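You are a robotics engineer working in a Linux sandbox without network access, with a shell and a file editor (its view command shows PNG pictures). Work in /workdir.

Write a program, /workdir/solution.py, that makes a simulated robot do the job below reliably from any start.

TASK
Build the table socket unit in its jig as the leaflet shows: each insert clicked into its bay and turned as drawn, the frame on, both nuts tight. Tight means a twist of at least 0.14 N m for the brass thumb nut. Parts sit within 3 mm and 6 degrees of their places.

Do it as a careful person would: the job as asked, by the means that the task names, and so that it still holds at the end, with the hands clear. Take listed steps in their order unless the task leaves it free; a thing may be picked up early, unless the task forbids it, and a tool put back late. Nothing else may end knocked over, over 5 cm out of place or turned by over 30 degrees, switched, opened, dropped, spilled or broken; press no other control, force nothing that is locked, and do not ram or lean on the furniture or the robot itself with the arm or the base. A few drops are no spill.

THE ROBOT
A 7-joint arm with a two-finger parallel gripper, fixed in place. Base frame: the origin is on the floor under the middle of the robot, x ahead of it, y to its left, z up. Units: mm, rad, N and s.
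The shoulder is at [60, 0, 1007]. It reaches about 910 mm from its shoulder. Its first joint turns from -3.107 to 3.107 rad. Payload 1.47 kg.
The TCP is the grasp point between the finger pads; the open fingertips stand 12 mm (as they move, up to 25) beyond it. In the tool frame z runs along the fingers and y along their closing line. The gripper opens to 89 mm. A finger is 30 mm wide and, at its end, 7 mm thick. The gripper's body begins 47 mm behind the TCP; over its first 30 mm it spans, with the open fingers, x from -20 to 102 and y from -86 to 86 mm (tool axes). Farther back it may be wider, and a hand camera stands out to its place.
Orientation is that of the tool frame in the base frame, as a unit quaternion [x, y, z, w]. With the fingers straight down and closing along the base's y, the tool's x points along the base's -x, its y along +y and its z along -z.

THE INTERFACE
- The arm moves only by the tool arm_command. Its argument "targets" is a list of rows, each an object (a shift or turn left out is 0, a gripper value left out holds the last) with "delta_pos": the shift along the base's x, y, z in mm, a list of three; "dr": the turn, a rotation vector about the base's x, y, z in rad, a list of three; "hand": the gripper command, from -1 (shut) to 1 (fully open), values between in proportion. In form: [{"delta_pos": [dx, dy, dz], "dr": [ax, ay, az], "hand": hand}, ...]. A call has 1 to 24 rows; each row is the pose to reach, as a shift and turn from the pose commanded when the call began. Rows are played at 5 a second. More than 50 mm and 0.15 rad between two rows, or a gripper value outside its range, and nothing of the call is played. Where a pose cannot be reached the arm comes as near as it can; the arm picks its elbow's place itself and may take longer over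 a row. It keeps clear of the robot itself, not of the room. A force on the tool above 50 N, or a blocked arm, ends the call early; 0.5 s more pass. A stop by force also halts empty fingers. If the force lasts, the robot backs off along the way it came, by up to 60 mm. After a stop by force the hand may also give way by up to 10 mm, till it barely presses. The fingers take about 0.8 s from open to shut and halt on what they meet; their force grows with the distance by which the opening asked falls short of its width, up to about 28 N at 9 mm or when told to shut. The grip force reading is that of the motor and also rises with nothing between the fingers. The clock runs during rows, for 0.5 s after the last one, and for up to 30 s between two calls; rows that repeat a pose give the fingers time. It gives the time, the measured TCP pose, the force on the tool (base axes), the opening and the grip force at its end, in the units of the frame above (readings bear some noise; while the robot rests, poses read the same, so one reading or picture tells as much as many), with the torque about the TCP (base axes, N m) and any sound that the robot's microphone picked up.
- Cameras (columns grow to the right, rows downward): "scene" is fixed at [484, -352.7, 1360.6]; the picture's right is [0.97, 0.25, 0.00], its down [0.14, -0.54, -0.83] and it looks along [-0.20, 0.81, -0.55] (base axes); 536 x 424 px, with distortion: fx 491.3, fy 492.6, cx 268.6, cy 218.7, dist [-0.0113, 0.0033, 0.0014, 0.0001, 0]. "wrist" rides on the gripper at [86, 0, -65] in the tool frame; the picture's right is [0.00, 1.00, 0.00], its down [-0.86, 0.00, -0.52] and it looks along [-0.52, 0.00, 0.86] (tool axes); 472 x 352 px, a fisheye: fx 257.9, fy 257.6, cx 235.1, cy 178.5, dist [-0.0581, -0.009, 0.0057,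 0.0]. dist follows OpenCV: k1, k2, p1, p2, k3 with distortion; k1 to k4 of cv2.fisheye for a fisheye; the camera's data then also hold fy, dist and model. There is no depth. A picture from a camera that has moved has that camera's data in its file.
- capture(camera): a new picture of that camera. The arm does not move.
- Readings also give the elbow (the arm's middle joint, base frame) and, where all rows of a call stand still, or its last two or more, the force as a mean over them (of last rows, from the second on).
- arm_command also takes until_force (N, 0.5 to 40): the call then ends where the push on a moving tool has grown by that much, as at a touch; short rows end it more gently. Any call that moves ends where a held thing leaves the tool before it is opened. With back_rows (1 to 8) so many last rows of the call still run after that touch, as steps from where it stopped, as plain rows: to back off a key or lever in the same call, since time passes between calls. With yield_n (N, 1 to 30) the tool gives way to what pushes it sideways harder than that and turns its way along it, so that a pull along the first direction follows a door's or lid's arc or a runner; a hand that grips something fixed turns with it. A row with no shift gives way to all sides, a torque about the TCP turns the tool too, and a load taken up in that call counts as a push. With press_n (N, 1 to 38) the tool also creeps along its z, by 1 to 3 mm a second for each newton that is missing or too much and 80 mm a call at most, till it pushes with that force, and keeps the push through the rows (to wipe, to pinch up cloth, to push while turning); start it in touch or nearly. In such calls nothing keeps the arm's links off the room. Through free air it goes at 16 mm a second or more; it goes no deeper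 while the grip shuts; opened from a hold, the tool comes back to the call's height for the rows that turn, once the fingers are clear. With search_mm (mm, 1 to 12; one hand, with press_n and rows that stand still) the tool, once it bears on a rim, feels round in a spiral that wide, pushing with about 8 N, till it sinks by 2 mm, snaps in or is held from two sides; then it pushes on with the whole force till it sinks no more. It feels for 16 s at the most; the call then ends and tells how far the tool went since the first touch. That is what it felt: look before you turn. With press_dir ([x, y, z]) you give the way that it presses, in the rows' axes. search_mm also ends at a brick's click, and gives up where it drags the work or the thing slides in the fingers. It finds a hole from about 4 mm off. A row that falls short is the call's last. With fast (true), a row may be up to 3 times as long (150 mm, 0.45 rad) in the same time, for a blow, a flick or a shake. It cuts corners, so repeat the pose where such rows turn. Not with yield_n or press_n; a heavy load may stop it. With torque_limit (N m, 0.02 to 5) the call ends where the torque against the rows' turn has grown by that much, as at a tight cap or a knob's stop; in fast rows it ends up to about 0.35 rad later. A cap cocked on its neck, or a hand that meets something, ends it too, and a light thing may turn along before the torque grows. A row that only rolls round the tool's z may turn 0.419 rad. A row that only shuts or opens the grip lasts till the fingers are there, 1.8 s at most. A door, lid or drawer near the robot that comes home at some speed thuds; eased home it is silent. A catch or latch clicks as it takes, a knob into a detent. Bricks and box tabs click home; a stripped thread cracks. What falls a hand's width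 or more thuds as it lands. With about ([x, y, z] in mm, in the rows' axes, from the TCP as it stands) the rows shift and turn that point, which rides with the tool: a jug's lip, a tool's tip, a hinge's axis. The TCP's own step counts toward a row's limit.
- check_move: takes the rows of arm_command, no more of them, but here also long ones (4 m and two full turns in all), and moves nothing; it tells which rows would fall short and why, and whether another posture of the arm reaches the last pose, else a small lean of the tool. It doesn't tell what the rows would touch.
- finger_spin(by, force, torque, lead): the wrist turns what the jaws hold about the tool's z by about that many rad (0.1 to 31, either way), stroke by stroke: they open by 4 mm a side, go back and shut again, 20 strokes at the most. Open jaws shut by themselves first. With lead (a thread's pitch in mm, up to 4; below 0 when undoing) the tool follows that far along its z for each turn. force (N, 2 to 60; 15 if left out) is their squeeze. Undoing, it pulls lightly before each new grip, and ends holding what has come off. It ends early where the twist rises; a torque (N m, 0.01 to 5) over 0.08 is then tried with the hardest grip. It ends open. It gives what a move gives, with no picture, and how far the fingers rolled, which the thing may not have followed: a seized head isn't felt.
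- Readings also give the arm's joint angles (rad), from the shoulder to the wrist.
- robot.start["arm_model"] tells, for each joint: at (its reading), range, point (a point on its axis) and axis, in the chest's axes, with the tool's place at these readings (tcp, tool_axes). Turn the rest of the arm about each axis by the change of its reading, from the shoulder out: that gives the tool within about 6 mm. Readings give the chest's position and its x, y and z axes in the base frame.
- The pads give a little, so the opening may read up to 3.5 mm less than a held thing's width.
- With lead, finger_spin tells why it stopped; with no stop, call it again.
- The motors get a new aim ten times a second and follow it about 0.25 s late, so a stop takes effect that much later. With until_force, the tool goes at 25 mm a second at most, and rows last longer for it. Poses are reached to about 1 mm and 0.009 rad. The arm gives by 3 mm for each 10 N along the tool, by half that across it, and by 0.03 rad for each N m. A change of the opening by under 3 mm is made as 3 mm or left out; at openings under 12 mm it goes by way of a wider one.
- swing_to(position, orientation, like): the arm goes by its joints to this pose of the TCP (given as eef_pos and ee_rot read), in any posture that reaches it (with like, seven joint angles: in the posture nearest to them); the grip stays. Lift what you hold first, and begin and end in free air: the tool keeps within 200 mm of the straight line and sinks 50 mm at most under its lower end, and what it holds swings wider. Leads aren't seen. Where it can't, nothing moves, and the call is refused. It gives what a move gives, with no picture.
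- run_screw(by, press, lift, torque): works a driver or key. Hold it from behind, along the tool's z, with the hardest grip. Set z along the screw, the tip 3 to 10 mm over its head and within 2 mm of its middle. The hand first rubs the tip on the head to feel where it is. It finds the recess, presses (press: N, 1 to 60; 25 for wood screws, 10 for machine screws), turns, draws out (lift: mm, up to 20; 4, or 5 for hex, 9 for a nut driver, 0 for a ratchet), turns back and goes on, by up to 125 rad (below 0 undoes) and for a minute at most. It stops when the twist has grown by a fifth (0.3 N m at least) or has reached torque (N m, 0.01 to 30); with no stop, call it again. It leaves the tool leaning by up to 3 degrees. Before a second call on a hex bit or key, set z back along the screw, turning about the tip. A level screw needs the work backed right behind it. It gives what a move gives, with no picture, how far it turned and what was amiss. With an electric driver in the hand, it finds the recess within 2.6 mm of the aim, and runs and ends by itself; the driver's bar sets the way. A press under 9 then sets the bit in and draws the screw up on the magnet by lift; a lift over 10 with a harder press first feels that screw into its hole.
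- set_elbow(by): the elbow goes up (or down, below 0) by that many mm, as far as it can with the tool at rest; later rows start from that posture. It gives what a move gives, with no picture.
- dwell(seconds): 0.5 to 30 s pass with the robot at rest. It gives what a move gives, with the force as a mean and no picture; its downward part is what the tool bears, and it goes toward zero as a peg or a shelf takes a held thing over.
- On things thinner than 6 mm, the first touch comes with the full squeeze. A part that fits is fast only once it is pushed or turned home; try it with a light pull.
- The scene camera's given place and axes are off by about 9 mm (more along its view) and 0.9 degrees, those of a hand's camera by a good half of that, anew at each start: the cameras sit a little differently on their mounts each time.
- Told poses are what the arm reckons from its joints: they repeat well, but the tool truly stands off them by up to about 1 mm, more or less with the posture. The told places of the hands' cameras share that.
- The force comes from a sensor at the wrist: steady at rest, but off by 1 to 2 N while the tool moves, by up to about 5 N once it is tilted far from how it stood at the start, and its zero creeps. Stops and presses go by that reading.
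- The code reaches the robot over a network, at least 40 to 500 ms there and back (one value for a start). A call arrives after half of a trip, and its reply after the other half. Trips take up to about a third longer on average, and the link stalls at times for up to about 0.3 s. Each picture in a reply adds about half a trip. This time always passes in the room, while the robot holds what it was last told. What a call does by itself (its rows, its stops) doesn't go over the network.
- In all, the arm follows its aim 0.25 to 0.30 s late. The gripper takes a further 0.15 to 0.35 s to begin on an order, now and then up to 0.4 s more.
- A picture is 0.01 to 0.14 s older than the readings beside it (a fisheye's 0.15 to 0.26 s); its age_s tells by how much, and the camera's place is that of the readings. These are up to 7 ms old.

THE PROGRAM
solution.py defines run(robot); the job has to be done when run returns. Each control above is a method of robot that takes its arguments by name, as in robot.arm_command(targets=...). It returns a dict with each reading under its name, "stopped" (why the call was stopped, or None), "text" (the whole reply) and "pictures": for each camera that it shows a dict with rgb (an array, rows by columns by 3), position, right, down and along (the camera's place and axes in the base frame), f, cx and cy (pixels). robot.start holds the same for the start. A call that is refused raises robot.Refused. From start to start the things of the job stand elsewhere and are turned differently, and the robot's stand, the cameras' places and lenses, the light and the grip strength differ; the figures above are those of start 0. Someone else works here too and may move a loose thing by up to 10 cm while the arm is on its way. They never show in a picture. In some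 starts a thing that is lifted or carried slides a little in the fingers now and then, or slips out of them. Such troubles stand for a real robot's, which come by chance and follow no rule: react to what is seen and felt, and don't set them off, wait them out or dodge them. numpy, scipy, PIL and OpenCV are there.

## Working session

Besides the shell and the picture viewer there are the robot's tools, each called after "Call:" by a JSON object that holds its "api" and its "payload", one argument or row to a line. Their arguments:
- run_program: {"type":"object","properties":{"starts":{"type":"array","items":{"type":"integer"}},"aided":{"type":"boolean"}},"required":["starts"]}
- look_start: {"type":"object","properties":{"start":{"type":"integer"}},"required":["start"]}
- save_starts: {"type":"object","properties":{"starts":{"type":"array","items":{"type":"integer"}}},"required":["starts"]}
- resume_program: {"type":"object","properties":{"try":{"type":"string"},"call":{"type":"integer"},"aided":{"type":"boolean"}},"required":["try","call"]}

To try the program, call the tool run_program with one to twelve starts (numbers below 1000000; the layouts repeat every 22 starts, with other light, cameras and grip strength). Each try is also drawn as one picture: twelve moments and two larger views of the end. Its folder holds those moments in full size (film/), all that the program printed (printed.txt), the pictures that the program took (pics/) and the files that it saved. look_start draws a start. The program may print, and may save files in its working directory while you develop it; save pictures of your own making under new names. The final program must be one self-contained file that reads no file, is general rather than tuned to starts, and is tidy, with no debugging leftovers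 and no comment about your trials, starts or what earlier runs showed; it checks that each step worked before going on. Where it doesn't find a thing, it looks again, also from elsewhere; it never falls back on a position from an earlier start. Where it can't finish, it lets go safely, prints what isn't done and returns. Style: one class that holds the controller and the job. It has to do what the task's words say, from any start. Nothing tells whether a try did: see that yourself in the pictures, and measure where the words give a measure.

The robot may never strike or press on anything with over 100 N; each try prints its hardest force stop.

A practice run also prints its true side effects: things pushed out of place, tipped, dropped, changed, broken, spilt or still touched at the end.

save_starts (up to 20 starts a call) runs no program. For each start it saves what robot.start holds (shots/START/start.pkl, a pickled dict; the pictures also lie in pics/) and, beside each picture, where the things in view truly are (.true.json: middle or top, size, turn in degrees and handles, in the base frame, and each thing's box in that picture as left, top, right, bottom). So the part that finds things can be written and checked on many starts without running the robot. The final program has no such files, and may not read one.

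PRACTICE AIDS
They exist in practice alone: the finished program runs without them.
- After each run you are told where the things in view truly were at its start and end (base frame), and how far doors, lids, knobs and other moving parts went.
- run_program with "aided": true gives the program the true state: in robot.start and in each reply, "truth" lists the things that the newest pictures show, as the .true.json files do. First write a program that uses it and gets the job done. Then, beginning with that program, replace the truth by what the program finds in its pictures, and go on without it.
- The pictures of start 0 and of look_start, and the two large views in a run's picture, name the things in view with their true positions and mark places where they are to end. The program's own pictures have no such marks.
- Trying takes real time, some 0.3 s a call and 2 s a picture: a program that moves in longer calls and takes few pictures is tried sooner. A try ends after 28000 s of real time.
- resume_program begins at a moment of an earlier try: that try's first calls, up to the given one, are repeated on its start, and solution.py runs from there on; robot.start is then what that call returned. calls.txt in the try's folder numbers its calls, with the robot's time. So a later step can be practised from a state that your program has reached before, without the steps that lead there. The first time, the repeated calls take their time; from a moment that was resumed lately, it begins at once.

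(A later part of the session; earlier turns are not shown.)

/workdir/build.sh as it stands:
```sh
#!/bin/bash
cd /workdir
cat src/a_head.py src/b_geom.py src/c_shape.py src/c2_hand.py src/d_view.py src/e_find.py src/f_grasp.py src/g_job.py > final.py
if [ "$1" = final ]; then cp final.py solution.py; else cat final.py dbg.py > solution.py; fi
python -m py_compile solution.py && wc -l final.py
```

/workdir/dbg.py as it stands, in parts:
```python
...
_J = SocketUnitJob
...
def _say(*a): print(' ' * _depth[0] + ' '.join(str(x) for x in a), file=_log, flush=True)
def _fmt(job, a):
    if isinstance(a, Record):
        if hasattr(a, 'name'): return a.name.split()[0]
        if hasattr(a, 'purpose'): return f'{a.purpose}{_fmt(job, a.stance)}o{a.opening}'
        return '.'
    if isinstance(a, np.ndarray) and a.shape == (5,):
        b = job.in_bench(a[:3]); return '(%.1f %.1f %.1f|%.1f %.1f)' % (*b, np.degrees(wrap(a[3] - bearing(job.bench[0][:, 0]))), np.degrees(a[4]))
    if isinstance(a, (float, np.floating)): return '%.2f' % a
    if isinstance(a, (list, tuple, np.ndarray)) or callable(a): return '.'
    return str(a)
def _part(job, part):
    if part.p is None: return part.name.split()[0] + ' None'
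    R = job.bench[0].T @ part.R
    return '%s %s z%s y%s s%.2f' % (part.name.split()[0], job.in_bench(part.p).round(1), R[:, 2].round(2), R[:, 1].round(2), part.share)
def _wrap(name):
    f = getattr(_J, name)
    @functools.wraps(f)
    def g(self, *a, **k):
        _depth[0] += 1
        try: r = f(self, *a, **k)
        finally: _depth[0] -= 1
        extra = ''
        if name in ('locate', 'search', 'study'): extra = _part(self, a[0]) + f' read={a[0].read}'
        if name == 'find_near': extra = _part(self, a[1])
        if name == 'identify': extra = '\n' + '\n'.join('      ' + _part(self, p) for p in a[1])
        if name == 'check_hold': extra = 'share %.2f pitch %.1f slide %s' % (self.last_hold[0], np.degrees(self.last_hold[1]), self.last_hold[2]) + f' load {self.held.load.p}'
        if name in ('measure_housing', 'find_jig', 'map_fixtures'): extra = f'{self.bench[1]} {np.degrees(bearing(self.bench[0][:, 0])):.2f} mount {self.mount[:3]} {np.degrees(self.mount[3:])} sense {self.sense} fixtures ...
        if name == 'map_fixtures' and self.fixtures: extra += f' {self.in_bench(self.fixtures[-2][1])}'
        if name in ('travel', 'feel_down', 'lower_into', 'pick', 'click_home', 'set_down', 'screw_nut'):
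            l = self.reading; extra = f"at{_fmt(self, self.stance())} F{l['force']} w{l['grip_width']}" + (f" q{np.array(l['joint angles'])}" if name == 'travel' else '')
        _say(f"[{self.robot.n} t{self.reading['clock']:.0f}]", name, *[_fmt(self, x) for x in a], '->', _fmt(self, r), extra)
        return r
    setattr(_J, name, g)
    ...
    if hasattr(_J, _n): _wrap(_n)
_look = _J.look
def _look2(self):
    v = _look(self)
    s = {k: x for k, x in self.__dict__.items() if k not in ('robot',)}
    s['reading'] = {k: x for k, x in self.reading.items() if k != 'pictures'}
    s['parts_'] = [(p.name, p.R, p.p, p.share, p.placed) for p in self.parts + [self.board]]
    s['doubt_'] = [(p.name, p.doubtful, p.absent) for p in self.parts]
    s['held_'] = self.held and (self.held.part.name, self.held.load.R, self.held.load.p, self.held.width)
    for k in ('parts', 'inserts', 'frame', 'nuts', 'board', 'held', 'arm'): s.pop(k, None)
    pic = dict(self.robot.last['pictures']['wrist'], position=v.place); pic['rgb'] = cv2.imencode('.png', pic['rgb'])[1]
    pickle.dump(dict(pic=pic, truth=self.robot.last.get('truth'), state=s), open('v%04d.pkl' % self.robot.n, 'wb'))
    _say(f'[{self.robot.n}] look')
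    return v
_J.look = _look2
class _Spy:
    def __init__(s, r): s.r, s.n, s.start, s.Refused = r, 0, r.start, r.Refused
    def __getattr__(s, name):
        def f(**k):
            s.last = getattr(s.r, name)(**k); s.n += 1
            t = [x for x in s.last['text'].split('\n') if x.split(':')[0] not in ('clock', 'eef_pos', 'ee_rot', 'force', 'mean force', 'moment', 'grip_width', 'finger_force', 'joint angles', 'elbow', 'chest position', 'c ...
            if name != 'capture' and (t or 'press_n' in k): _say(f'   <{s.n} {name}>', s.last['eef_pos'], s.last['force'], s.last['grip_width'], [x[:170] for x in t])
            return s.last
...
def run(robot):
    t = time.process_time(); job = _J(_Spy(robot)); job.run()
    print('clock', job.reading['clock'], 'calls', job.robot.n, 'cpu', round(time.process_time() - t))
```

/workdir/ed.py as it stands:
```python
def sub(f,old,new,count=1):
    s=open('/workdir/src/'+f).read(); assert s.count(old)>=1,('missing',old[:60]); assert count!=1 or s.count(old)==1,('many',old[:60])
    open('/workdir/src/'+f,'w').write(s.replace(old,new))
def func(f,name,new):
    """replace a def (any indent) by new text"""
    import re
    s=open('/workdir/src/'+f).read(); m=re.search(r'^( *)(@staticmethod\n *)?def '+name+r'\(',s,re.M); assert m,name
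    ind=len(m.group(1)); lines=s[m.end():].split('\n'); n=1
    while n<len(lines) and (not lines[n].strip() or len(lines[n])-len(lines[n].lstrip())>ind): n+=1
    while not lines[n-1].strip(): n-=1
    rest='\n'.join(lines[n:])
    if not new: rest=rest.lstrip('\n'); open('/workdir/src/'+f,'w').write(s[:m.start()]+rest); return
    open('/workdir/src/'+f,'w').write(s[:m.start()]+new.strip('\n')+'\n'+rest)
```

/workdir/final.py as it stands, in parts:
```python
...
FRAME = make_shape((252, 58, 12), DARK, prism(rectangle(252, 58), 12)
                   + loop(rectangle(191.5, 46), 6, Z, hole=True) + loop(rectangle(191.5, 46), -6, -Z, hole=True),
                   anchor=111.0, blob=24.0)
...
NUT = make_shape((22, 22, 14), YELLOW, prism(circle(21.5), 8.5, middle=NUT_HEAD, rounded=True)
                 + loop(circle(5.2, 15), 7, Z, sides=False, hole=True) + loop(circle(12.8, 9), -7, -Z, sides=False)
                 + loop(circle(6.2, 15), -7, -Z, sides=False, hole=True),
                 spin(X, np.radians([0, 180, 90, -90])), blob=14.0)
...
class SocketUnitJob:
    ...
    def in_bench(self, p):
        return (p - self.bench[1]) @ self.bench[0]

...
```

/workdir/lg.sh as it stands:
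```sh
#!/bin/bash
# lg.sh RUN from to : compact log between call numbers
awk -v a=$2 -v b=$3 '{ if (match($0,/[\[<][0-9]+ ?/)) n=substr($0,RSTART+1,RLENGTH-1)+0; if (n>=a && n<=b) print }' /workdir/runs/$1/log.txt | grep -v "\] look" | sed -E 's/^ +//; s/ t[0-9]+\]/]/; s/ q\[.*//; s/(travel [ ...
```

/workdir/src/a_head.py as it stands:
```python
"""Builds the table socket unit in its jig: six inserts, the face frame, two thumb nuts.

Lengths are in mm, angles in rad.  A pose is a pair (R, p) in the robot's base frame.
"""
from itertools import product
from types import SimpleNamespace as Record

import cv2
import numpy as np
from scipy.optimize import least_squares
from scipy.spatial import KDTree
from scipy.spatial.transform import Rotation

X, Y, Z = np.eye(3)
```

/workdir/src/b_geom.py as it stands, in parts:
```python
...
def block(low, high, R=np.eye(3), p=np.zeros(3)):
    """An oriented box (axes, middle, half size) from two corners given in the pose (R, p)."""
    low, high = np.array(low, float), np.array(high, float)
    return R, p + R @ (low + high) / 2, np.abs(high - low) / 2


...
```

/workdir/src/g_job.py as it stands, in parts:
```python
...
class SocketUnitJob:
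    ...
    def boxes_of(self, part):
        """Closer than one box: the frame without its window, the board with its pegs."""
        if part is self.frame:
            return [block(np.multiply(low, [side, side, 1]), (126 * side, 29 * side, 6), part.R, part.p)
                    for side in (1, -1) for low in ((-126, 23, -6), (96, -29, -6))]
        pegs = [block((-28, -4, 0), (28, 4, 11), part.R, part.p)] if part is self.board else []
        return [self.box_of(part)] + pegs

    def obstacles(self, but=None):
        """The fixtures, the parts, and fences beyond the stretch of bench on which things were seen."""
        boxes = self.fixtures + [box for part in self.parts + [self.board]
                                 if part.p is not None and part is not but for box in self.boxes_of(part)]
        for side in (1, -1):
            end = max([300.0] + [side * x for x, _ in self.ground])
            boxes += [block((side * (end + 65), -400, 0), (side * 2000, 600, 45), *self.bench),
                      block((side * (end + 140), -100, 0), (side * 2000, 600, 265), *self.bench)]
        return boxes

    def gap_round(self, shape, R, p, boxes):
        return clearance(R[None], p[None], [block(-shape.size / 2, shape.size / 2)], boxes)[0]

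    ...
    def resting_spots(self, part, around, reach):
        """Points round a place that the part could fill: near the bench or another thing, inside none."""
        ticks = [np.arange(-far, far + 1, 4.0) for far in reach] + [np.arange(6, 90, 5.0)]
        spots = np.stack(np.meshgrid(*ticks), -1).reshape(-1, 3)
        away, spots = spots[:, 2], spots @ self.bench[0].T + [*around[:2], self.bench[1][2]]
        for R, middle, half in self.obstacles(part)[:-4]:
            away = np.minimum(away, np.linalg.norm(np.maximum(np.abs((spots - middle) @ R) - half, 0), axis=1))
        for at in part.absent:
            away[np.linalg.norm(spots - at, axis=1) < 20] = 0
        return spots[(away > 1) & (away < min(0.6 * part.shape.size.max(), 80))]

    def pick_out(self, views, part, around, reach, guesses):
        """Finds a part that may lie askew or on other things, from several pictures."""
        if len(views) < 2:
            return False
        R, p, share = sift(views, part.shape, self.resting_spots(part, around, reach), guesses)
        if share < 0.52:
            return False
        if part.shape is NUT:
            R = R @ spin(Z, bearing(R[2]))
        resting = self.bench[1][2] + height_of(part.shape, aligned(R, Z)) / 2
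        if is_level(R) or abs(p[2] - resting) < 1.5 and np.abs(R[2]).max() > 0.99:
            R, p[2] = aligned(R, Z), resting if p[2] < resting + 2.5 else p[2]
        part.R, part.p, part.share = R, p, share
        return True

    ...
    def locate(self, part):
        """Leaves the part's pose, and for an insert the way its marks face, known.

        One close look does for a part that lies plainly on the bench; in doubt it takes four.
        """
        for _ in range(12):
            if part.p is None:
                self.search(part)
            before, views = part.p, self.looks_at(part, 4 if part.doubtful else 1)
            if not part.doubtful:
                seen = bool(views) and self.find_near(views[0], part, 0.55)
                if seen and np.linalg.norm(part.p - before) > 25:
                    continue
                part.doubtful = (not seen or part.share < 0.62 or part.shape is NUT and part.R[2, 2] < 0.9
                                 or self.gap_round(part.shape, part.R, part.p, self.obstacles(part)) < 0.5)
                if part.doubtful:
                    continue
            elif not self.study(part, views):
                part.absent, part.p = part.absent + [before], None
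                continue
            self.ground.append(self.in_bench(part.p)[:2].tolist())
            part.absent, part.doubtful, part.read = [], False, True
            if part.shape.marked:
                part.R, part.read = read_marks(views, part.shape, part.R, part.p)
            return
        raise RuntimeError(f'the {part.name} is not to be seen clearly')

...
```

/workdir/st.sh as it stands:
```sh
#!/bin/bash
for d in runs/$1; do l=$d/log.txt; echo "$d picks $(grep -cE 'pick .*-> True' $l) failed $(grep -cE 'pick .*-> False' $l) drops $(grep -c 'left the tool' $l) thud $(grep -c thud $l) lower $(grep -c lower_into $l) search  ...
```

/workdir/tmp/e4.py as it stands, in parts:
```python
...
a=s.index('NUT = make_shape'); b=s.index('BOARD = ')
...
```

```bash
cd /workdir; cat > tmp/e6.py <<'E'
import sys; sys.path.insert(0,'/workdir')
from ed import *
func('g_job.py','obstacles','''
    def things(self, but=None):
        return self.fixtures + [box for part in self.parts + [self.board]
                                if part.p is not None and part is not but for box in self.boxes_of(part)]

    def obstacles(self, but=None):
        """The fixtures, the parts, and fences beyond the stretch of bench on which things were seen."""
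        boxes = self.things(but)
        for side in (1, -1):
            end = max([300.0] + [side * x for x, _ in self.ground])
            boxes += [block((side * (end + 65), -400, 0), (side * 2000, 600, 45), *self.bench),
                      block((side * (end + 140), -100, 0), (side * 2000, 600, 265), *self.bench)]
        return boxes
''')
sub('g_job.py','self.obstacles(part)[:-4]','self.things(part)')
sub('g_job.py','self.gap_round(part.shape, part.R, part.p, self.obstacles(part)) < 0.5','self.gap_round(part.shape, part.R, part.p, self.things(part)) < 0.5')
sub('g_job.py','if share < 0.52:','if share < 0.57:')
E
python tmp/e6.py; ./build.sh; cat mkdrop.py; ./lg.sh 019_start29 440 480
```

```text
1596 final.py

def run(robot):
    job = _J(_Spy(robot)); rng = np.random.default_rng(int(abs(robot.start['pictures']['wrist']['f']) * 1000) % 9973)
    job.find_jig(); views = job.look_around(LOOKOUTS[0]); job.find_leaflet(views); job.measure_housing(views)
    job.identify(views, job.parts + [job.board])
    k = int(rng.integers(0, 3))
    for part in job.inserts[:k]: job.install(part, job.seat_insert)
    order = [job.nuts[0]] + list(rng.permutation(np.array(job.inserts[k:] + [job.nuts[1]], object))) + [job.frame]
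    notes = []
    for part in order:
        try:
            for _ in range(3):
                job.locate(part)
                grasp = job.best_grasp(part, fitting_grasps(part.shape, part.R, part.p)) if part.R[2, 2] > .8 else None
                grasp = grasp or job.best_grasp(part, shifting_grasps(part.shape, part.R, part.p))
                if grasp and job.pick(part, grasp): break
            else: continue
            x = rng.uniform(-140, 140) * (0.5 if part is job.frame else 1); y = rng.choice([-1, -1, 1]) * rng.uniform(0, 55)
            yaw = rng.uniform(20, 160) if part is not job.frame else rng.uniform(-30, 30)
            way = spin(Z, rng.uniform(0, 2 * np.pi))[:, 0] * [1, .6, 0]
            if not job.travel(job.stance_at(x - 50 * way[0], y - 50 * way[1], CRUISE, yaw)): continue
            d = job.bench[0] @ way
            job.reading = job.robot.arm_command(targets=[dict(delta_pos=(d * s).tolist(), hand=1.0) for s in (20, 40, 60)])
            job.let_go(OPEN); part.p = job.on_bench(x, y, 20); part.R = np.eye(3); at = part.p.copy()
            tried = []; ns = []
            for _ in range(4):
                st = job.viewpoint(part, tried + [t + [0, 0, 0, s, 0] for t in tried for s in (.5, -.5)]); tried.append(st)
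                job.travel(st); job.look(); ns.append(job.robot.n)
            notes.append((part.name, at, ns)); pickle.dump(notes, open('notes.pkl', 'wb'))
            T = [t for t in job.robot.last['truth'] if t['name'].split()[-1] == part.name.split()[-1] and (part.shape is NUT or t['name'] == part.name)]
            if T:
                t = min(T, key=lambda t: np.linalg.norm(t['centre'] - at)); part.p = np.array(t['centre']); part.R = spin(Z, np.radians(t['yaw'])); part.placed = True
                print(part.name, job.in_bench(at).round(0), job.in_bench(part.p).round(0), t['tilt'])
        except (RuntimeError, robot.Refused) as e: print('trouble', part.name, e)
[440] feel_down (-97.0 -0.0 80.4|90.0 0.0) 8.00 -> True at(-97.1 0.4 79.6|90.0 0.2) F[-0.8, 0.0, 0.6] w0.0
[441] feel_down (-97.0 -0.0 71.4|90.0 0.0) 8.00 1.50 -> True at(-96.5 1.2 77.2|89.9 0.1) F[-1.1, -2.3, 5.6] w0.0
[442] touch -97 51.00 -0.00 8.00 -> 0.01 
[445] travel (97.0 0.0 105.4|90.0 0.0) -> True w0.0
[446] feel_down (97.0 0.0 80.4|90.0 0.0) 8.00 -> True at(97.9 0.3 80.6|90.0 0.0) F[-0.7, 0.0, 0.6] w0.0
[447] feel_down (97.0 0.0 71.4|90.0 0.0) 8.00 1.50 -> True at(96.8 0.6 75.5|90.0 0.2) F[-1.9, -0.7, 7.1] w0.0
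[448] touch 97 51.00 -0.00 8.00 -> 0.11 
[451] seat_frame face -> True 
[452] travel (228.5 102.1 100.3|90.2 0.0) -> True w88.7
[454] find_near . left 0.55 -> True left [229.4 92.4 7. ] z[-0. -0. 1.] y[-1. -0.06 -0. ] s0.89
[454] locate left -> None left [229.4 92.4 7. ] z[-0. -0. 1.] y[-1. -0.06 -0. ] s0.89 read=True
[456] travel (229.4 92.4 72.0|-179.8 0.0) -> True w88.7
[460] feel_down (228.9 92.6 35.2|-179.8 0.0) -> True at(228.9 91.9 35.1|-179.7 -0.2) F[-0.8, -0.1, 0.7] w38.0
[461] feel_down (228.9 92.6 29.2|-179.8 0.0) -> True at(228.9 92.7 28.6|179.7 0.3) F[-0.7, 0.1, 0.8] w38.0
[462] pick left fit(229.4 92.4 29.2|-179.8 0.0)o38.0 -> True at(228.8 92.6 28.6|179.7 0.3) F[-0.8, 0.0, 0.9] w22.0
<463 arm_command> [691.1, 137.6, 827.8] [-0.7, 0.3, 0.6] 0.0 ['stopped in row 11: the held thing left the tool; the commanded pose is now the measured one']
[464] let_go 88.80 -> None 
[464] travel (-113.0 0.2 105.6|87.0 0.0) -> False at(103.0 86.5 88.6|145.8 0.3) F[-0.7, 0.0, 0.7] w88.7
[464] screw_nut left -> False at(103.0 86.5 88.6|145.8 0.3) F[-0.7, 0.0, 0.7] w88.7
[465] travel (94.7 91.2 100.4|150.2 0.0) -> True w88.7
[467] find_near . left 0.55 -> False left [103.1 86.4 7.1] z[ 0. -0. 1.] y[-0.86 0.52 0. ] s0.89
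[468] travel (-220.0 -130.0 280.0|90.0 31.0) -> True w88.7
[471] travel (40.0 -130.0 280.0|90.0 31.0) -> True w88.7
[475] travel (300.0 -130.0 280.0|90.0 31.0) -> True w88.7
[477] identify . . -> None 
left None
[478] travel (-120.0 -200.0 280.0|90.0 31.0) -> True w88.7
```

Call:
{"api": "run_program", "payload": {
  "starts": [29,32,33,34],
  "aided": true
}}

```text
start 29: the program ran to its end; ended at 1689 s after 616 calls; force stops 0; side effects: none; picture: runs/020_start29/film.png
truly, at the start (base frame, mm): face frame middle [460.0, 276.0, 746.0], turned -115.0 degrees; white mains insert middle [704.0, 300.0, 756.0], turned -178.0 degrees; black charging insert middle [685.0, 182.0, 751.0], turned -119.0 degrees; blue network insert middle [640.0, 475.0, 751.0], turned -120.0 degrees; yellow video insert middle [511.0, 465.0, 751.0], turned 179.0 degrees; green audio insert middle [690.0, 402.0, 751.0], turned 56.0 degrees; red mains insert middle [465.0, 94.0, 756.0], turned 66.0 degrees; brass thumb nut middle [696.0, 11.0, 747.0], turned -147.0 degrees; brass thumb nut middle [745.0, -36.0, 747.0], turned 103.0 degrees; socket housing middle [605.0, 240.0, 773.0], turned -90.0 degrees; nut board middle [635.0, -5.0, 747.0], turned -90.0 degrees
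truly, at the end (base frame, mm): face frame middle [604.0, 241.0, 785.0], turned -90.0 degrees; white mains insert middle [605.0, 312.0, 775.0], turned 90.0 degrees; black charging insert middle [605.0, 277.0, 775.0], turned -90.0 degrees; blue network insert middle [605.0, 252.0, 775.0], turned -90.0 degrees; yellow video insert middle [605.0, 228.0, 775.0], turned -90.0 degrees; green audio insert middle [605.0, 203.0, 775.0], turned -90.0 degrees; red mains insert middle [605.0, 167.0, 775.0], turned 90.0 degrees; brass thumb nut middle [605.0, 352.0, 798.0], turned 98.0 degrees; brass thumb nut middle [605.0, 128.0, 798.0], turned 165.0 degrees; socket housing middle [605.0, 240.0, 773.0], turned -90.0 degrees; nut board middle [635.0, -5.0, 747.0], turned -90.0 degrees; leaflet middle [853.0, 215.0, 873.0], turned -87.0 degrees
red mains insert: fitted
white mains insert: fitted
blue network insert: fitted
black charging insert: fitted
green audio insert: fitted
yellow video insert: fitted
face frame: fitted
left thumb nut: fitted
right thumb nut: fitted
The socket unit is built.
clock 1689.1 calls 616 cpu 111

start 32: the program ran to its end; ended at 1231 s after 510 calls; force stops 0; side effects: none; picture: runs/020_start32/film.png
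truly, at the start (base frame, mm): face frame middle [251.0, 381.0, 746.0], turned 119.0 degrees; white mains insert middle [154.0, 629.0, 756.0], turned -159.0 degrees; black charging insert middle [464.0, 300.0, 751.0], turned -57.0 degrees; blue network insert middle [0.0, 671.0, 751.0], turned 156.0 degrees; yellow video insert middle [444.0, 578.0, 751.0], turned -124.0 degrees; green audio insert middle [200.0, 811.0, 751.0], turned -33.0 degrees; red mains insert middle [488.0, 231.0, 756.0], turned -55.0 degrees; brass thumb nut middle [367.0, 266.0, 747.0], turned 41.0 degrees; brass thumb nut middle [570.0, 505.0, 747.0], turned -143.0 degrees; nut board middle [523.0, 375.0, 747.0], turned -45.0 degrees; leaking brown cell middle [689.0, 124.0, 762.0], turned -45.0 degrees
truly, at the end (base frame, mm): face frame middle [329.0, 527.0, 785.0], turned 135.0 degrees; white mains insert middle [277.0, 578.0, 775.0], turned -45.0 degrees; black charging insert middle [303.0, 553.0, 775.0], turned -45.0 degrees; blue network insert middle [320.0, 535.0, 775.0], turned -45.0 degrees; yellow video insert middle [337.0, 518.0, 775.0], turned -45.0 degrees; green audio insert middle [355.0, 501.0, 775.0], turned -45.0 degrees; red mains insert middle [380.0, 475.0, 775.0], turned -45.0 degrees; brass thumb nut middle [250.0, 606.0, 798.0], turned -90.0 degrees; brass thumb nut middle [408.0, 447.0, 798.0], turned -173.0 degrees; socket housing middle [329.0, 527.0, 773.0], turned -45.0 degrees; nut board middle [523.0, 375.0, 747.0], turned -45.0 degrees; leaflet middle [454.0, 783.0, 873.0], turned -43.0 degrees
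red mains insert: fitted
white mains insert: fitted
blue network insert: fitted
black charging insert: fitted
green audio insert: fitted
yellow video insert: fitted
face frame: fitted
left thumb nut: fitted
right thumb nut: fitted
The socket unit is built.
clock 1231.2 calls 510 cpu 58

start 33: the program ran to its end; ended at 1277 s after 509 calls; force stops 0; side effects: none; picture: runs/020_start33/film.png
truly, at the start (base frame, mm): face frame middle [235.0, 399.0, 746.0], turned 147.0 degrees; white mains insert middle [165.0, 591.0, 756.0], turned -117.0 degrees; black charging insert middle [477.0, 110.0, 751.0], turned -172.0 degrees; blue network insert middle [192.0, 649.0, 751.0], turned -134.0 degrees; yellow video insert middle [165.0, 740.0, 751.0], turned -60.0 degrees; green audio insert middle [111.0, 652.0, 751.0], turned 29.0 degrees; red mains insert middle [413.0, 557.0, 756.0], turned -50.0 degrees; brass thumb nut middle [542.0, 257.0, 747.0], turned -13.0 degrees; brass thumb nut middle [619.0, 363.0, 747.0], turned -64.0 degrees
truly, at the end (base frame, mm): face frame middle [364.0, 492.0, 785.0], turned 135.0 degrees; white mains insert middle [313.0, 543.0, 775.0], turned -45.0 degrees; black charging insert middle [338.0, 517.0, 775.0], turned -45.0 degrees; blue network insert middle [355.0, 500.0, 775.0], turned -45.0 degrees; yellow video insert middle [372.0, 483.0, 775.0], turned -45.0 degrees; green audio insert middle [390.0, 465.0, 775.0], turned -45.0 degrees; red mains insert middle [415.0, 440.0, 775.0], turned -45.0 degrees; brass thumb nut middle [285.0, 570.0, 798.0], turned -84.0 degrees; brass thumb nut middle [443.0, 412.0, 798.0], turned 58.0 degrees; socket housing middle [364.0, 491.0, 773.0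], turned -45.0 degrees; nut board middle [559.0, 339.0, 747.0], turned -45.0 degrees; leaflet middle [593.0, 612.0, 873.0], turned -49.0 degrees
red mains insert: fitted
white mains insert: fitted
blue network insert: fitted
black charging insert: fitted
green audio insert: fitted
yellow video insert: fitted
face frame: fitted
left thumb nut: fitted
right thumb nut: fitted
The socket unit is built.
clock 1277.4 calls 509 cpu 53

start 34: the program ran to its end; ended at 1300 s after 511 calls; force stops 0; side effects: none; picture: runs/020_start34/film.png
truly, at the start (base frame, mm): face frame middle [83.0, 435.0, 746.0], turned 134.0 degrees; white mains insert middle [307.0, 619.0, 756.0], turned 171.0 degrees; black charging insert middle [614.0, 259.0, 751.0], turned 7.0 degrees; blue network insert middle [197.0, 713.0, 751.0], turned -67.0 degrees; yellow video insert middle [113.0, 587.0, 751.0], turned -78.0 degrees; green audio insert middle [230.0, 433.0, 751.0], turned 23.0 degrees; red mains insert middle [265.0, 364.0, 756.0], turned 175.0 degrees; brass thumb nut middle [293.0, 217.0, 747.0], turned -68.0 degrees; brass thumb nut middle [515.0, 398.0, 747.0], turned -41.0 degrees; socket housing middle [293.0, 491.0, 773.0], turned -45.0 degrees; nut board middle [488.0, 339.0, 747.0], turned -45.0 degrees; leaflet middle [465.0, 687.0, 873.0], turned -46.0 degrees
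truly, at the end (base frame, mm): face frame middle [293.0, 492.0, 785.0], turned 135.0 degrees; white mains insert middle [242.0, 543.0, 775.0], turned -45.0 degrees; black charging insert middle [267.0, 518.0, 775.0], turned -45.0 degrees; blue network insert middle [285.0, 501.0, 775.0], turned -45.0 degrees; yellow video insert middle [302.0, 483.0, 775.0], turned -45.0 degrees; green audio insert middle [319.0, 466.0, 775.0], turned -45.0 degrees; red mains insert middle [344.0, 441.0, 775.0], turned -45.0 degrees; brass thumb nut middle [214.0, 571.0, 798.0], turned 47.0 degrees; brass thumb nut middle [372.0, 413.0, 798.0], turned 77.0 degrees; socket housing middle [293.0, 492.0, 773.0], turned -45.0 degrees; nut board middle [488.0, 339.0, 747.0], turned -45.0 degrees; leaflet middle [465.0, 687.0, 873.0], turned -46.0 degrees
red mains insert: fitted
white mains insert: fitted
blue network insert: fitted
black charging insert: fitted
green audio insert: fitted
yellow video insert: fitted
face frame: fitted
left thumb nut: fitted
right thumb nut: fitted
The socket unit is built.
clock 1299.5 calls 511 cpu 59
```

```bash
cd /workdir; ./st.sh '020*'; W=150 ./lg.sh 020_start29 460 570 | grep -v "feel_down\|travel.*True"
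```

```text
runs/020_start29 picks 22 failed 0 drops 6 thud 0 lower 9 search 0 straighten 0 room 0 holdF 0 touch 0.72 -0.19 0.11 -0.09 0.01 
runs/020_start32 picks 18 failed 0 drops 2 thud 0 lower 9 search 0 straighten 0 room 0 holdF 0 touch -0.70 -0.03 -0.03 0.07 0.07 
runs/020_start33 picks 18 failed 0 drops 2 thud 0 lower 9 search 0 straighten 0 room 0 holdF 0 touch -0.45 -0.01 0.19 -0.11 0.09 
runs/020_start34 picks 17 failed 1 drops 2 thud 0 lower 9 search 0 straighten 0 room 0 holdF 0 touch 0.14 -0.24 -0.04 0.06 -0.24 
[460] seat_insert yellow -> True 
[463] find_near . face 0.55 -> True face [ -35.9 -144.5 6.1] z[0. 0. 1.] y[-0.42 -0.91 0. ] s0.89
[463] locate face -> None face [ -35.9 -144.5 6.1] z[0. 0. 1.] y[-0.42 -0.91 0. ] s0.89 read=True
[470] pick face fit(-51.3 -137.3 24.1|154.9 0.0)o74.02919581732942 -> True at(-50.8 -137.9 24.5|155.1 -0.1) F[-0.9, 0.2, 0.7] w58.0
<471 arm_command> [467.5, 291.8, 813.2] [-0.6, -0.2, 0.7] 46.8 ['stopped in row 5: the held thing left the tool; the commanded pose is now the measure
[472] let_go 88.80 -> None 
[473] travel (-17.5 0.0 101.3|-180.0 -0.0) -> False at(-51.1 -138.1 170.1|155.0 0.0) F[-0.5, -0.2, 0.6] w88.7
[473] seat_frame face -> False 
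[485] study face . -> True face [ -37.1 -144.5 6. ] z[0. 0. 1.] y[ 0.39 0.92 -0. ] s0.93 read=True
[485] locate face -> None face [ -37.1 -144.5 6. ] z[0. 0. 1.] y[ 0.39 0.92 -0. ] s0.93 read=True
[493] pick face fit(-52.8 -137.8 24.1|156.8 0.0)o74.00000000000944 -> True at(-51.2 -138.0 24.1|156.6 -0.1) F[-0.6, -0.5, 0.6] w58.0
<494 arm_command> [467.2, 292.3, 813.1] [-0.8, -0.4, 0.7] 47.5 ['stopped in row 5: the held thing left the tool; the commanded pose is now the measure
[495] let_go 88.80 -> None 
[496] travel (-16.8 -0.0 101.0|-180.0 -0.0) -> False at(-51.4 -138.0 170.4|156.7 0.2) F[-0.8, -0.3, 0.4] w88.7
[496] seat_frame face -> False 
[508] study face . -> True face [ -36.4 -142.6 6. ] z[-0. -0. 1.] y[-0.42 -0.91 -0. ] s0.89 read=True
[508] locate face -> None face [ -36.4 -142.6 6. ] z[-0. -0. 1.] y[-0.42 -0.91 -0. ] s0.89 read=True
[516] pick face fit(-51.9 -135.5 24.1|155.3 0.0)o74.00000000001117 -> True at(-51.1 -135.3 24.4|155.6 -0.0) F[-0.4, -0.5, 0.3] w58.0
[519] check_hold -> True share 0.76 pitch -0.1 slide [ 0.74 0. -0.39] load [-17.4 -0. 18.2]
[527] lower_into (-17.4 0.0 86.2|180.0 -0.0) 24.00 5.00 -> 22.89 at(-17.5 0.3 63.3|179.9 -0.1) F[-1.4, -1.6, 5.0] w58.0
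[528] let_go 70.00 -> None 
[536] touch -97 51.00 -0.00 10.00 -> -0.19 
[542] touch 97 51.00 -0.00 10.00 -> 0.11 
[545] seat_frame face -> True 
[548] find_near . left 0.55 -> True left [229.4 92.1 7. ] z[ 0. -0. 1.] y[-0.95 -0.3 0. ] s0.91
[548] locate left -> None left [229.4 92.1 7. ] z[ 0. -0. 1.] y[-0.95 -0.3 0. ] s0.91 read=True
[557] pick left fit(229.4 92.1 29.2|-179.9 0.0)o38.000322859668074 -> True at(228.3 92.0 29.0|-179.9 -0.5) F[-0.6, -0.8, 0.7] w22.0
[561] check_hold -> True share 0.77 pitch 0.1 slide [-0.02 0. 0.26] load [-0.65 -0. 22.04]
<567 arm_command> [605.5, 353.4, 828.8] [-1.3, -1.3, 0.7] 22.0 ["stopped in row 7: the force on the tool changed by as much as was asked; the commande
[570] lower_into (-113.0 0.7 91.0|90.0 -0.0) 7.20 6.00 -> 6.12 at(-112.0 0.3 84.9|90.2 0.0) F[-1.2, -1.2, -0.1] w22.0
```

```bash
cd /workdir; python - <<'E'
s=open('dbg.py').read()
old="""            s.last = getattr(s.r, name)(**k); s.n += 1
"""
new="""            job = s.job
            if name == 'arm_command' and job.held and job.carrying_now and len(k['targets']) > 3:
                part = job.held.part; kind = 'nut' if part.shape is NUT else 'frame' if part.shape is FRAME else 'insert'
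                if s.count.get(part.name, 0) < DROP_MAX and s.rng.random() < DROP.get(kind, 0):
                    s.count[part.name] = s.count.get(part.name, 0) + 1
                    rows = k['targets']; cut = int(len(rows) * s.rng.random() ** 0.6); cut = min(max(cut, 1), len(rows) - 2)
                    rows = rows[:cut + 2]; rows[cut - 1] = dict(rows[cut - 1], hand=float(np.clip((job.held.width + 10 - 44.8) / 44, -1, 1)))
                    s.r.arm_command(targets=rows); s.last = dict(s.r.arm_command(targets=[dict(hand=-1.0)])); s.n += 2
                    s.last['stopped'] = 'test'; s.last['text'] += '\\nTEST DROP: the held thing left the tool'
                    _say(f'   <{s.n} TESTDROP>', part.name, job.in_bench(np.array(s.last['eef_pos'])).round(), s.last['grip_width']); print('test drop', part.name, s.n)
                    return s.last
            s.last = getattr(s.r, name)(**k); s.n += 1
"""
assert old in s; s=s.replace(old,new)
s=s.replace("""    def __init__(s, r): s.r, s.n, s.start, s.Refused = r, 0, r.start, r.Refused
""","""    def __init__(s, r):
        s.r, s.n, s.start, s.Refused, s.count = r, 0, r.start, r.Refused, {}
        s.rng = np.random.default_rng(int(abs(r.start['pictures']['wrist']['f']) * 1000) % 9973 + SEED)
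""")
s=s.replace("""    t = time.process_time(); job = _J(_Spy(robot)); job.run()
""","""    t = time.process_time(); job = _J(_Spy(robot)); job.robot.job = job
    if SKIP: job.inserts = job.inserts[:6 - SKIP]
    job.run()
""")
s=s.replace("""_look = _J.look
""","""_J.carrying_now = False
_travel = _J.travel
def _travel2(self, goal):
    _J.carrying_now = True
    try: return _travel(self, goal)
    finally: _J.carrying_now = False
_J.travel = _travel2
_look = _J.look
""")
s=s.replace("""        if name in ('locate', 'search', 'study'): extra = _part(self, a[0]) + f' read={a[0].read}'
""","""        if name in ('locate', 'search', 'study'): extra = _part(self, a[0]) + _truth(self, a[0])
""")
s=s.replace("""def _wrap(name):
""","""def _truth(job, part):
    T = [t for t in job.robot.truth if t['name'] == part.name or 'nut' in part.name and t['name'] == 'brass thumb nut']
    if not T: return ' T?'
    t = min(T, key=lambda t: np.linalg.norm(t['centre'] - (job.bench[1] if part.p is None else part.p)))
    return f" T{job.in_bench(np.array(t['centre'])).round(1)}t{t.get('tilt')}" + ('' if part.read else ' unread')
def _wrap(name):
""")
s=s.replace("""    _say(f'[{self.robot.n}] look')
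""","""    self.robot.truth = self.robot.last.get('truth') or []
    _say(f'[{self.robot.n}] look')
""")
s=s.replace("return f'{a.purpose}{_fmt(job, a.stance)}o{a.opening}'","return f'{a.purpose}{_fmt(job, a.stance)}o{a.opening:.0f}'")
s=s.replace("s.count = r, 0, r.start, r.Refused, {}","s.count, s.truth = r, 0, r.start, r.Refused, {}, []")
open('dbg.py','w').write(s)
E
cat > cfg.py <<'E'
DROP, DROP_MAX, SKIP, SEED = dict(nut=0.8, frame=0.5), 2, 6, 0
E
sed -i 's/cat final.py dbg.py/cat final.py cfg.py dbg.py/' build.sh; ./build.sh
```

```text
1596 final.py
```

Call:
{"api": "run_program", "payload": {
  "starts": [35,36,37,38],
  "aided": true
}}

```text
start 35: the program ran to its end; ended at 2517 s after 1038 calls; force stops 0; side effects: none; picture: runs/021_start35/film.png
truly, at the start (base frame, mm): face frame middle [158.0, 412.0, 746.0], turned 160.0 degrees; white mains insert middle [53.0, 585.0, 756.0], turned -120.0 degrees; black charging insert middle [395.0, 279.0, 751.0], turned 142.0 degrees; blue network insert middle [26.0, 666.0, 751.0], turned -111.0 degrees; yellow video insert middle [171.0, 654.0, 751.0], turned 89.0 degrees; green audio insert middle [187.0, 764.0, 751.0], turned -21.0 degrees; red mains insert middle [468.0, 126.0, 756.0], turned -49.0 degrees; brass thumb nut middle [297.0, 593.0, 747.0], turned 41.0 degrees; brass thumb nut middle [337.0, 319.0, 747.0], turned -84.0 degrees; socket housing middle [293.0, 491.0, 773.0], turned -45.0 degrees; nut board middle [488.0, 339.0, 747.0], turned -45.0 degrees; leaflet middle [478.0, 602.0, 873.0], turned -48.0 degrees
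truly, at the end (base frame, mm): face frame middle [292.0, 491.0, 785.0], turned 135.0 degrees; white mains insert middle [53.0, 585.0, 756.0], turned -120.0 degrees; black charging insert middle [395.0, 279.0, 751.0], turned 142.0 degrees; blue network insert middle [26.0, 666.0, 751.0], turned -111.0 degrees; yellow video insert middle [171.0, 654.0, 751.0], turned 89.0 degrees; green audio insert middle [187.0, 764.0, 751.0], turned -21.0 degrees; red mains insert middle [468.0, 126.0, 756.0], turned -49.0 degrees; brass thumb nut middle [195.0, 450.0, 747.0], turned 32.0 degrees; brass thumb nut middle [214.0, 570.0, 798.0], turned -115.0 degrees; socket housing middle [293.0, 491.0, 773.0], turned -45.0 degrees; leaflet middle [479.0, 602.0, 873.0], turned -48.0 degrees; nut board middle [488.0, 339.0, 747.0], turned -45.0 degrees
test drop face frame 61
face frame: fitted
test drop left thumb nut 153
test drop left thumb nut 179
left thumb nut: fitted
test drop right thumb nut 606
test drop right thumb nut 632
Stopping: the right thumb nut cannot be picked up
Not done: red mains insert, white mains insert, blue network insert, black charging insert, green audio insert, yellow video insert, right thumb nut
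clock 2516.8 calls 1038 cpu 321

start 36: the program ran to its end; ended at 1285 s after 463 calls; force stops 0; side effects: none; picture: runs/021_start36/film.png
truly, at the start (base frame, mm): face frame middle [294.0, 512.0, 746.0], turned -48.0 degrees; white mains insert middle [203.0, 693.0, 756.0], turned -17.0 degrees; black charging insert middle [495.0, 283.0, 751.0], turned 92.0 degrees; blue network insert middle [140.0, 522.0, 751.0], turned -54.0 degrees; yellow video insert middle [230.0, 440.0, 751.0], turned 72.0 degrees; green audio insert middle [137.0, 608.0, 751.0], turned 71.0 degrees; red mains insert middle [403.0, 296.0, 756.0], turned 176.0 degrees; brass thumb nut middle [569.0, 494.0, 747.0], turned 113.0 degrees; brass thumb nut middle [616.0, 245.0, 747.0], turned -119.0 degrees; nut board middle [594.0, 375.0, 747.0], turned -45.0 degrees; socket housing middle [400.0, 527.0, 773.0], turned -45.0 degrees; leaking brown cell middle [760.0, 124.0, 762.0], turned -45.0 degrees; cell rest middle [760.0, 124.0, 750.0], turned -45.0 degrees
truly, at the end (base frame, mm): face frame middle [400.0, 526.0, 785.0], turned -45.0 degrees; white mains insert middle [202.0, 694.0, 756.0], turned -20.0 degrees; black charging insert middle [495.0, 283.0, 751.0], turned 92.0 degrees; blue network insert middle [140.0, 522.0, 751.0], turned -54.0 degrees; yellow video insert middle [230.0, 440.0, 751.0], turned 72.0 degrees; green audio insert middle [137.0, 608.0, 751.0], turned 71.0 degrees; red mains insert middle [403.0, 296.0, 756.0], turned 176.0 degrees; brass thumb nut middle [479.0, 447.0, 798.0], turned -123.0 degrees; brass thumb nut middle [320.0, 606.0, 798.0], turned -118.0 degrees; socket housing middle [400.0, 526.0, 773.0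], turned -45.0 degrees; nut board middle [594.0, 375.0, 747.0], turned -45.0 degrees; leaflet middle [435.0, 755.0, 873.0], turned -35.0 degrees
test drop face frame 55
test drop face frame 100
face frame: fitted
test drop left thumb nut 182
test drop left thumb nut 211
left thumb nut: fitted
test drop right thumb nut 333
test drop right thumb nut 359
right thumb nut: fitted
Not done: red mains insert, white mains insert, blue network insert, black charging insert, green audio insert, yellow video insert
clock 1285.4 calls 463 cpu 157

start 37: the program ran to its end; ended at 1143 s after 453 calls; force stops 0; side effects: none; picture: runs/021_start37/film.png
truly, at the start (base frame, mm): face frame middle [343.0, 357.0, 746.0], turned -54.0 degrees; white mains insert middle [430.0, 552.0, 756.0], turned 82.0 degrees; black charging insert middle [513.0, 254.0, 751.0], turned 7.0 degrees; blue network insert middle [167.0, 550.0, 751.0], turned -12.0 degrees; yellow video insert middle [257.0, 622.0, 751.0], turned 135.0 degrees; green audio insert middle [291.0, 714.0, 751.0], turned 4.0 degrees; red mains insert middle [428.0, 164.0, 756.0], turned -54.0 degrees; brass thumb nut middle [645.0, 420.0, 747.0], turned 26.0 degrees; brass thumb nut middle [531.0, 465.0, 747.0], turned 135.0 degrees; socket housing middle [400.0, 456.0, 773.0], turned -45.0 degrees; nut board middle [594.0, 304.0, 747.0], turned -45.0 degrees; leaflet middle [541.0, 674.0, 873.0], turned -43.0 degrees
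truly, at the end (base frame, mm): face frame middle [399.0, 456.0, 785.0], turned -45.0 degrees; white mains insert middle [430.0, 552.0, 756.0], turned 82.0 degrees; black charging insert middle [513.0, 254.0, 751.0], turned 7.0 degrees; blue network insert middle [167.0, 550.0, 751.0], turned -12.0 degrees; yellow video insert middle [257.0, 622.0, 751.0], turned 135.0 degrees; green audio insert middle [291.0, 714.0, 751.0], turned 4.0 degrees; red mains insert middle [428.0, 164.0, 756.0], turned -54.0 degrees; brass thumb nut middle [561.0, 448.0, 751.0], turned -142.0 degrees; brass thumb nut middle [320.0, 535.0, 798.0], turned -114.0 degrees; socket housing middle [399.0, 456.0, 773.0], turned -45.0 degrees; nut board middle [594.0, 304.0, 747.0], turned -45.0 degrees; leaflet middle [541.0, 674.0, 873.0], turned -43.0 degrees
test drop face frame 57
face frame: fitted
test drop left thumb nut 147
test drop left thumb nut 173
left thumb nut: fitted
test drop right thumb nut 297
test drop right thumb nut 342
Stopping: the right thumb nut is not to be seen
Not done: red mains insert, white mains insert, blue network insert, black charging insert, green audio insert, yellow video insert, right thumb nut
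clock 1142.9 calls 453 cpu 170

start 38: the program ran to its end; ended at 1412 s after 477 calls; force stops 0; side effects: none; picture: runs/021_start38/film.png
truly, at the start (base frame, mm): face frame middle [242.0, 385.0, 746.0], turned -46.0 degrees; white mains insert middle [-76.0, 615.0, 756.0], turned -107.0 degrees; black charging insert middle [343.0, 209.0, 751.0], turned 2.0 degrees; blue network insert middle [71.0, 621.0, 751.0], turned 61.0 degrees; yellow video insert middle [54.0, 709.0, 751.0], turned 155.0 degrees; green audio insert middle [1.0, 583.0, 751.0], turned -80.0 degrees; red mains insert middle [236.0, 253.0, 756.0], turned 16.0 degrees; brass thumb nut middle [444.0, 379.0, 749.0], turned 152.0 degrees; brass thumb nut middle [397.0, 498.0, 747.0], turned -32.0 degrees; socket housing middle [293.0, 491.0, 773.0], turned -45.0 degrees; nut board middle [453.0, 339.0, 747.0], turned -22.0 degrees; leaflet middle [406.0, 737.0, 873.0], turned -43.0 degrees
truly, at the end (base frame, mm): face frame middle [292.0, 491.0, 785.0], turned -45.0 degrees; white mains insert middle [-76.0, 615.0, 756.0], turned -107.0 degrees; black charging insert middle [343.0, 209.0, 751.0], turned 2.0 degrees; blue network insert middle [71.0, 621.0, 751.0], turned 61.0 degrees; yellow video insert middle [54.0, 709.0, 751.0], turned 155.0 degrees; green audio insert middle [1.0, 583.0, 751.0], turned -80.0 degrees; red mains insert middle [236.0, 253.0, 756.0], turned 16.0 degrees; brass thumb nut middle [214.0, 570.0, 798.0], turned 52.0 degrees; brass thumb nut middle [372.0, 412.0, 798.0], turned -107.0 degrees; socket housing middle [293.0, 491.0, 773.0], turned -45.0 degrees; nut board middle [452.0, 339.0, 747.0], turned -22.0 degrees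; leaflet middle [406.0, 737.0, 873.0], turned -43.0 degrees
test drop face frame 59
face frame: fitted
test drop left thumb nut 124
test drop left thumb nut 152
left thumb nut: fitted
test drop right thumb nut 270
test drop right thumb nut 297
right thumb nut: fitted
Not done: red mains insert, white mains insert, blue network insert, black charging insert, green audio insert, yellow video insert
clock 1412.0 calls 477 cpu 144
```

```bash
cd /workdir; W=150 ./lg.sh 021_start35 150 620 | grep -E "locate|pick|set_down|TEST|search|check_hold|screw" | cut -c1-170
```

```text
[151] pick left fit(151.7 -91.5 29.2|104.8 0.0)o38 -> True at(150.8 -91.5 29.0|104.8 -0.1) F[0.2, -0.1, 0.3] w22.0
<153 TESTDROP> left thumb nut [103. -89. 84.] 0.0
[155] screw_nut left -> False at(103.2 -89.0 169.5|102.1 -0.1) F[0.0, -0.2, -0.2] w88.8
[170] locate left -> None left [187.7 -90.5 7. ] z[ 0. 0. -1.] y[ 0.49 -0.87 -0. ] s0.84 T[187.3 -90.3 7.2]t180
[177] pick left tip(177.1 -91.4 29.8|4.8 55.0)o32 -> True at(177.6 -91.6 30.3|5.0 55.1) F[1.2, -1.1, -0.9] w22.0
<179 TESTDROP> left thumb nut [166. -96. 82.] 0.0
[181] set_down -0.61 -> None at(166.9 -96.0 170.5|4.9 -9.4) F[0.1, -0.3, 0.2] w88.8
[197] locate left -> None left [141.6 -96.1 7. ] z[-0. 0. -1.] y[0.23 0.97 0. ] s0.84 T[142. -95.8 7.2]t180
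[204] pick left tip(131.0 -97.0 29.8|4.8 55.0)o38 -> True at(131.5 -97.0 29.8|4.7 54.9) F[1.6, -1.3, -0.9] w22.0
[212] set_down -0.61 -> None at(163.0 -97.7 69.2|4.8 -35.2) F[0.1, 0.2, 0.7] w88.4
[228] locate left -> None left [ 116.6 -100.5 7. ] z[-0. -0. -1.] y[-0.26 0.96 0. ] s0.82 T[116.6 -99.9 7.2]t180
[236] pick left tip(106.0 -101.3 29.8|4.8 55.0)o38 -> True at(107.0 -100.8 29.9|4.8 55.0) F[1.7, -1.5, -0.7] w22.0
[244] set_down -0.61 -> None at(62.7 -103.9 68.8|-10.3 -35.3) F[0.3, 0.3, 0.9] w88.4
[259] locate left -> None left [ 17.5 -95.5 7. ] z[-0. -0. -1.] y[-0.25 0.97 0. ] s0.82 T[ 17.6 -95.3 7.2]t180
[262] pick left tip(7.9 -100.0 29.8|24.8 55.0)o38 -> False at(8.2 -99.3 72.2|24.8 54.9) F[1.3, -1.2, -0.5] w88.4
[279] locate left -> None left [ 17.5 -95.5 7. ] z[-0. 0. -1.] y[0.9 0.44 0. ] s0.82 T[ 17.6 -95.3 7.2]t180
[282] pick left tip(7.8 -100.0 29.8|24.8 55.0)o38 -> False at(7.9 -100.0 72.5|24.7 55.1) F[1.5, -1.0, -0.3] w88.4
[299] locate left -> None left [ 17.6 -95.4 7. ] z[ 0. 0. -1.] y[ 0.68 -0.73 0. ] s0.80 T[ 17.6 -95.3 7.2]t180
[302] pick left tip(8.0 -99.9 29.8|24.8 55.0)o38 -> False at(7.9 -99.7 71.8|24.4 54.7) F[1.0, -1.0, -0.4] w88.4
[318] locate left -> None left [ 17.5 -95.4 7. ] z[ 0. 0. -1.] y[ 0.94 -0.35 0. ] s0.81 T[ 17.6 -95.3 7.2]t180
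[321] pick left tip(7.8 -99.9 29.8|24.8 55.0)o38 -> False at(7.7 -99.8 72.4|24.8 55.2) F[0.8, -0.9, -0.3] w88.4
[338] locate left -> None left [ 17.6 -95.5 7. ] z[ 0. 0. -1.] y[ 0.98 -0.2 -0. ] s0.82 T[ 17.6 -95.3 7.2]t180
[341] pick left tip(7.9 -100.0 29.8|24.8 55.0)o38 -> False at(7.8 -100.3 71.9|24.3 54.7) F[0.9, -0.9, -0.3] w88.4
[358] locate left -> None left [ 17.5 -95.4 7. ] z[ 0. 0. -1.] y[ 0.98 -0.18 0. ] s0.80 T[ 17.6 -95.3 7.2]t180
[361] pick left tip(7.9 -99.9 29.8|24.8 55.0)o38 -> False at(7.8 -99.8 72.0|24.6 55.1) F[0.5, -1.0, -0.1] w88.4
[377] locate left -> None left [ 17.5 -95.6 7. ] z[ 0. 0. -1.] y[ 0.89 -0.45 0. ] s0.80 T[ 17.6 -95.3 7.2]t180
[380] pick left tip(7.8 -100.0 29.8|24.8 55.0)o38 -> False at(7.7 -99.8 72.2|24.6 54.8) F[0.7, -1.1, -0.3] w88.4
[397] locate left -> None left [ 17.6 -95.6 7. ] z[-0. 0. -1.] y[0.99 0.13 0. ] s0.79 T[ 17.6 -95.3 7.2]t180
[400] pick left tip(7.9 -100.0 29.8|24.8 55.0)o38 -> False at(8.2 -100.7 71.5|24.7 54.9) F[0.7, -1.0, -0.3] w88.4
[417] locate left -> None left [ 17.5 -95.5 7. ] z[ 0. 0. -1.] y[ 0.99 -0.16 0. ] s0.81 T[ 17.6 -95.3 7.2]t180
[420] pick left tip(7.9 -100.0 29.8|24.8 55.0)o38 -> False at(8.2 -100.5 72.1|24.9 55.0) F[0.5, -1.0, -0.1] w88.4
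[437] locate left -> None left [ 17.5 -95.4 7. ] z[ 0. 0. -1.] y[ 0.6 -0.8 0. ] s0.79 T[ 17.6 -95.3 7.2]t180
[440] pick left tip(7.9 -99.9 29.8|24.8 55.0)o38 -> False at(8.3 -99.7 71.7|24.7 55.1) F[0.7, -1.0, -0.5] w88.4
[456] locate left -> None left [ 17.4 -95.4 7. ] z[-0. 0. -1.] y[0.49 0.87 0. ] s0.82 T[ 17.6 -95.3 7.2]t180
[459] pick left tip(7.8 -99.8 29.8|24.8 55.0)o38 -> False at(7.8 -100.3 71.7|24.7 54.9) F[0.6, -0.7, -0.2] w88.4
[476] locate left -> None left [ 17.7 -95.5 7. ] z[-0. 0. -1.] y[0.99 0.14 0. ] s0.79 T[ 17.6 -95.3 7.2]t180
[479] pick left tip(8.1 -100.0 29.8|24.8 55.0)o38 -> False at(8.4 -100.3 71.8|24.8 55.2) F[0.9, -1.0, -0.6] w88.4
[495] locate left -> None left [ 17.5 -95.4 7. ] z[-0. 0. -1.] y[0.79 0.61 0. ] s0.82 T[ 17.6 -95.3 7.2]t180
[503] pick left tip(7.8 -99.9 29.8|24.8 55.0)o38 -> True at(7.9 -99.6 29.8|25.1 54.9) F[0.7, -1.2, -0.2] w22.0
[512] set_down -0.61 -> None at(2.8 -102.5 69.4|-4.5 -35.0) F[-0.4, 0.3, 0.8] w88.8
[530] locate left -> None left [-18.4 -96.7 11. ] z[-1. 0.09 -0. ] y[ 0.09 1. -0. ] s0.63 T[-19.2 -96.5 11.2]t90
[538] pick left tip(-27.5 -95.9 32.2|174.9 -35.0)o32 -> True at(-27.6 -96.1 32.6|175.4 -35.2) F[0.3, -1.1, -0.4] w22.0
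[547] set_down 0.96 -> None at(1.3 -101.7 69.2|175.3 55.2) F[-0.5, 0.5, 1.1] w88.8
[564] locate left -> None left [-19.5 -99. 7. ] z[ 0. -0. 1.] y[-0.82 -0.57 0. ] s0.89 T[-19.9 -98.7 7.2]t0
[571] pick left fit(-19.5 -99.0 29.2|-135.2 0.0)o38 -> True at(-20.1 -100.3 28.8|-135.4 0.2) F[-0.5, -0.2, 0.1] w21.6
[575] check_hold -> True share 0.75 pitch 0.1 slide [-0.02 -0. -0.49] load [-0.67 0. 21.79]
[592] screw_nut left -> True at(-113.0 0.5 117.8|124.8 -0.2) F[-0.2, -0.5, -0.3] w88.8
[595] locate right -> None right [-69.7 75. 7. ] z[-0. -0. 1.] y[-0.78 0.62 0. ] s0.90 T[-69.4 74.8 7.2]t0
[604] pick right fit(-69.7 75.0 29.2|-105.2 0.0)o38 -> True at(-68.7 74.1 29.3|-105.3 -0.2) F[-0.5, -0.2, 0.0] w21.6
<606 TESTDROP> right thumb nut [29. 75. 94.] 0.0
[608] screw_nut right -> False at(29.8 74.6 170.0|165.8 0.2) F[-0.3, -0.1, -0.2] w88.4
```

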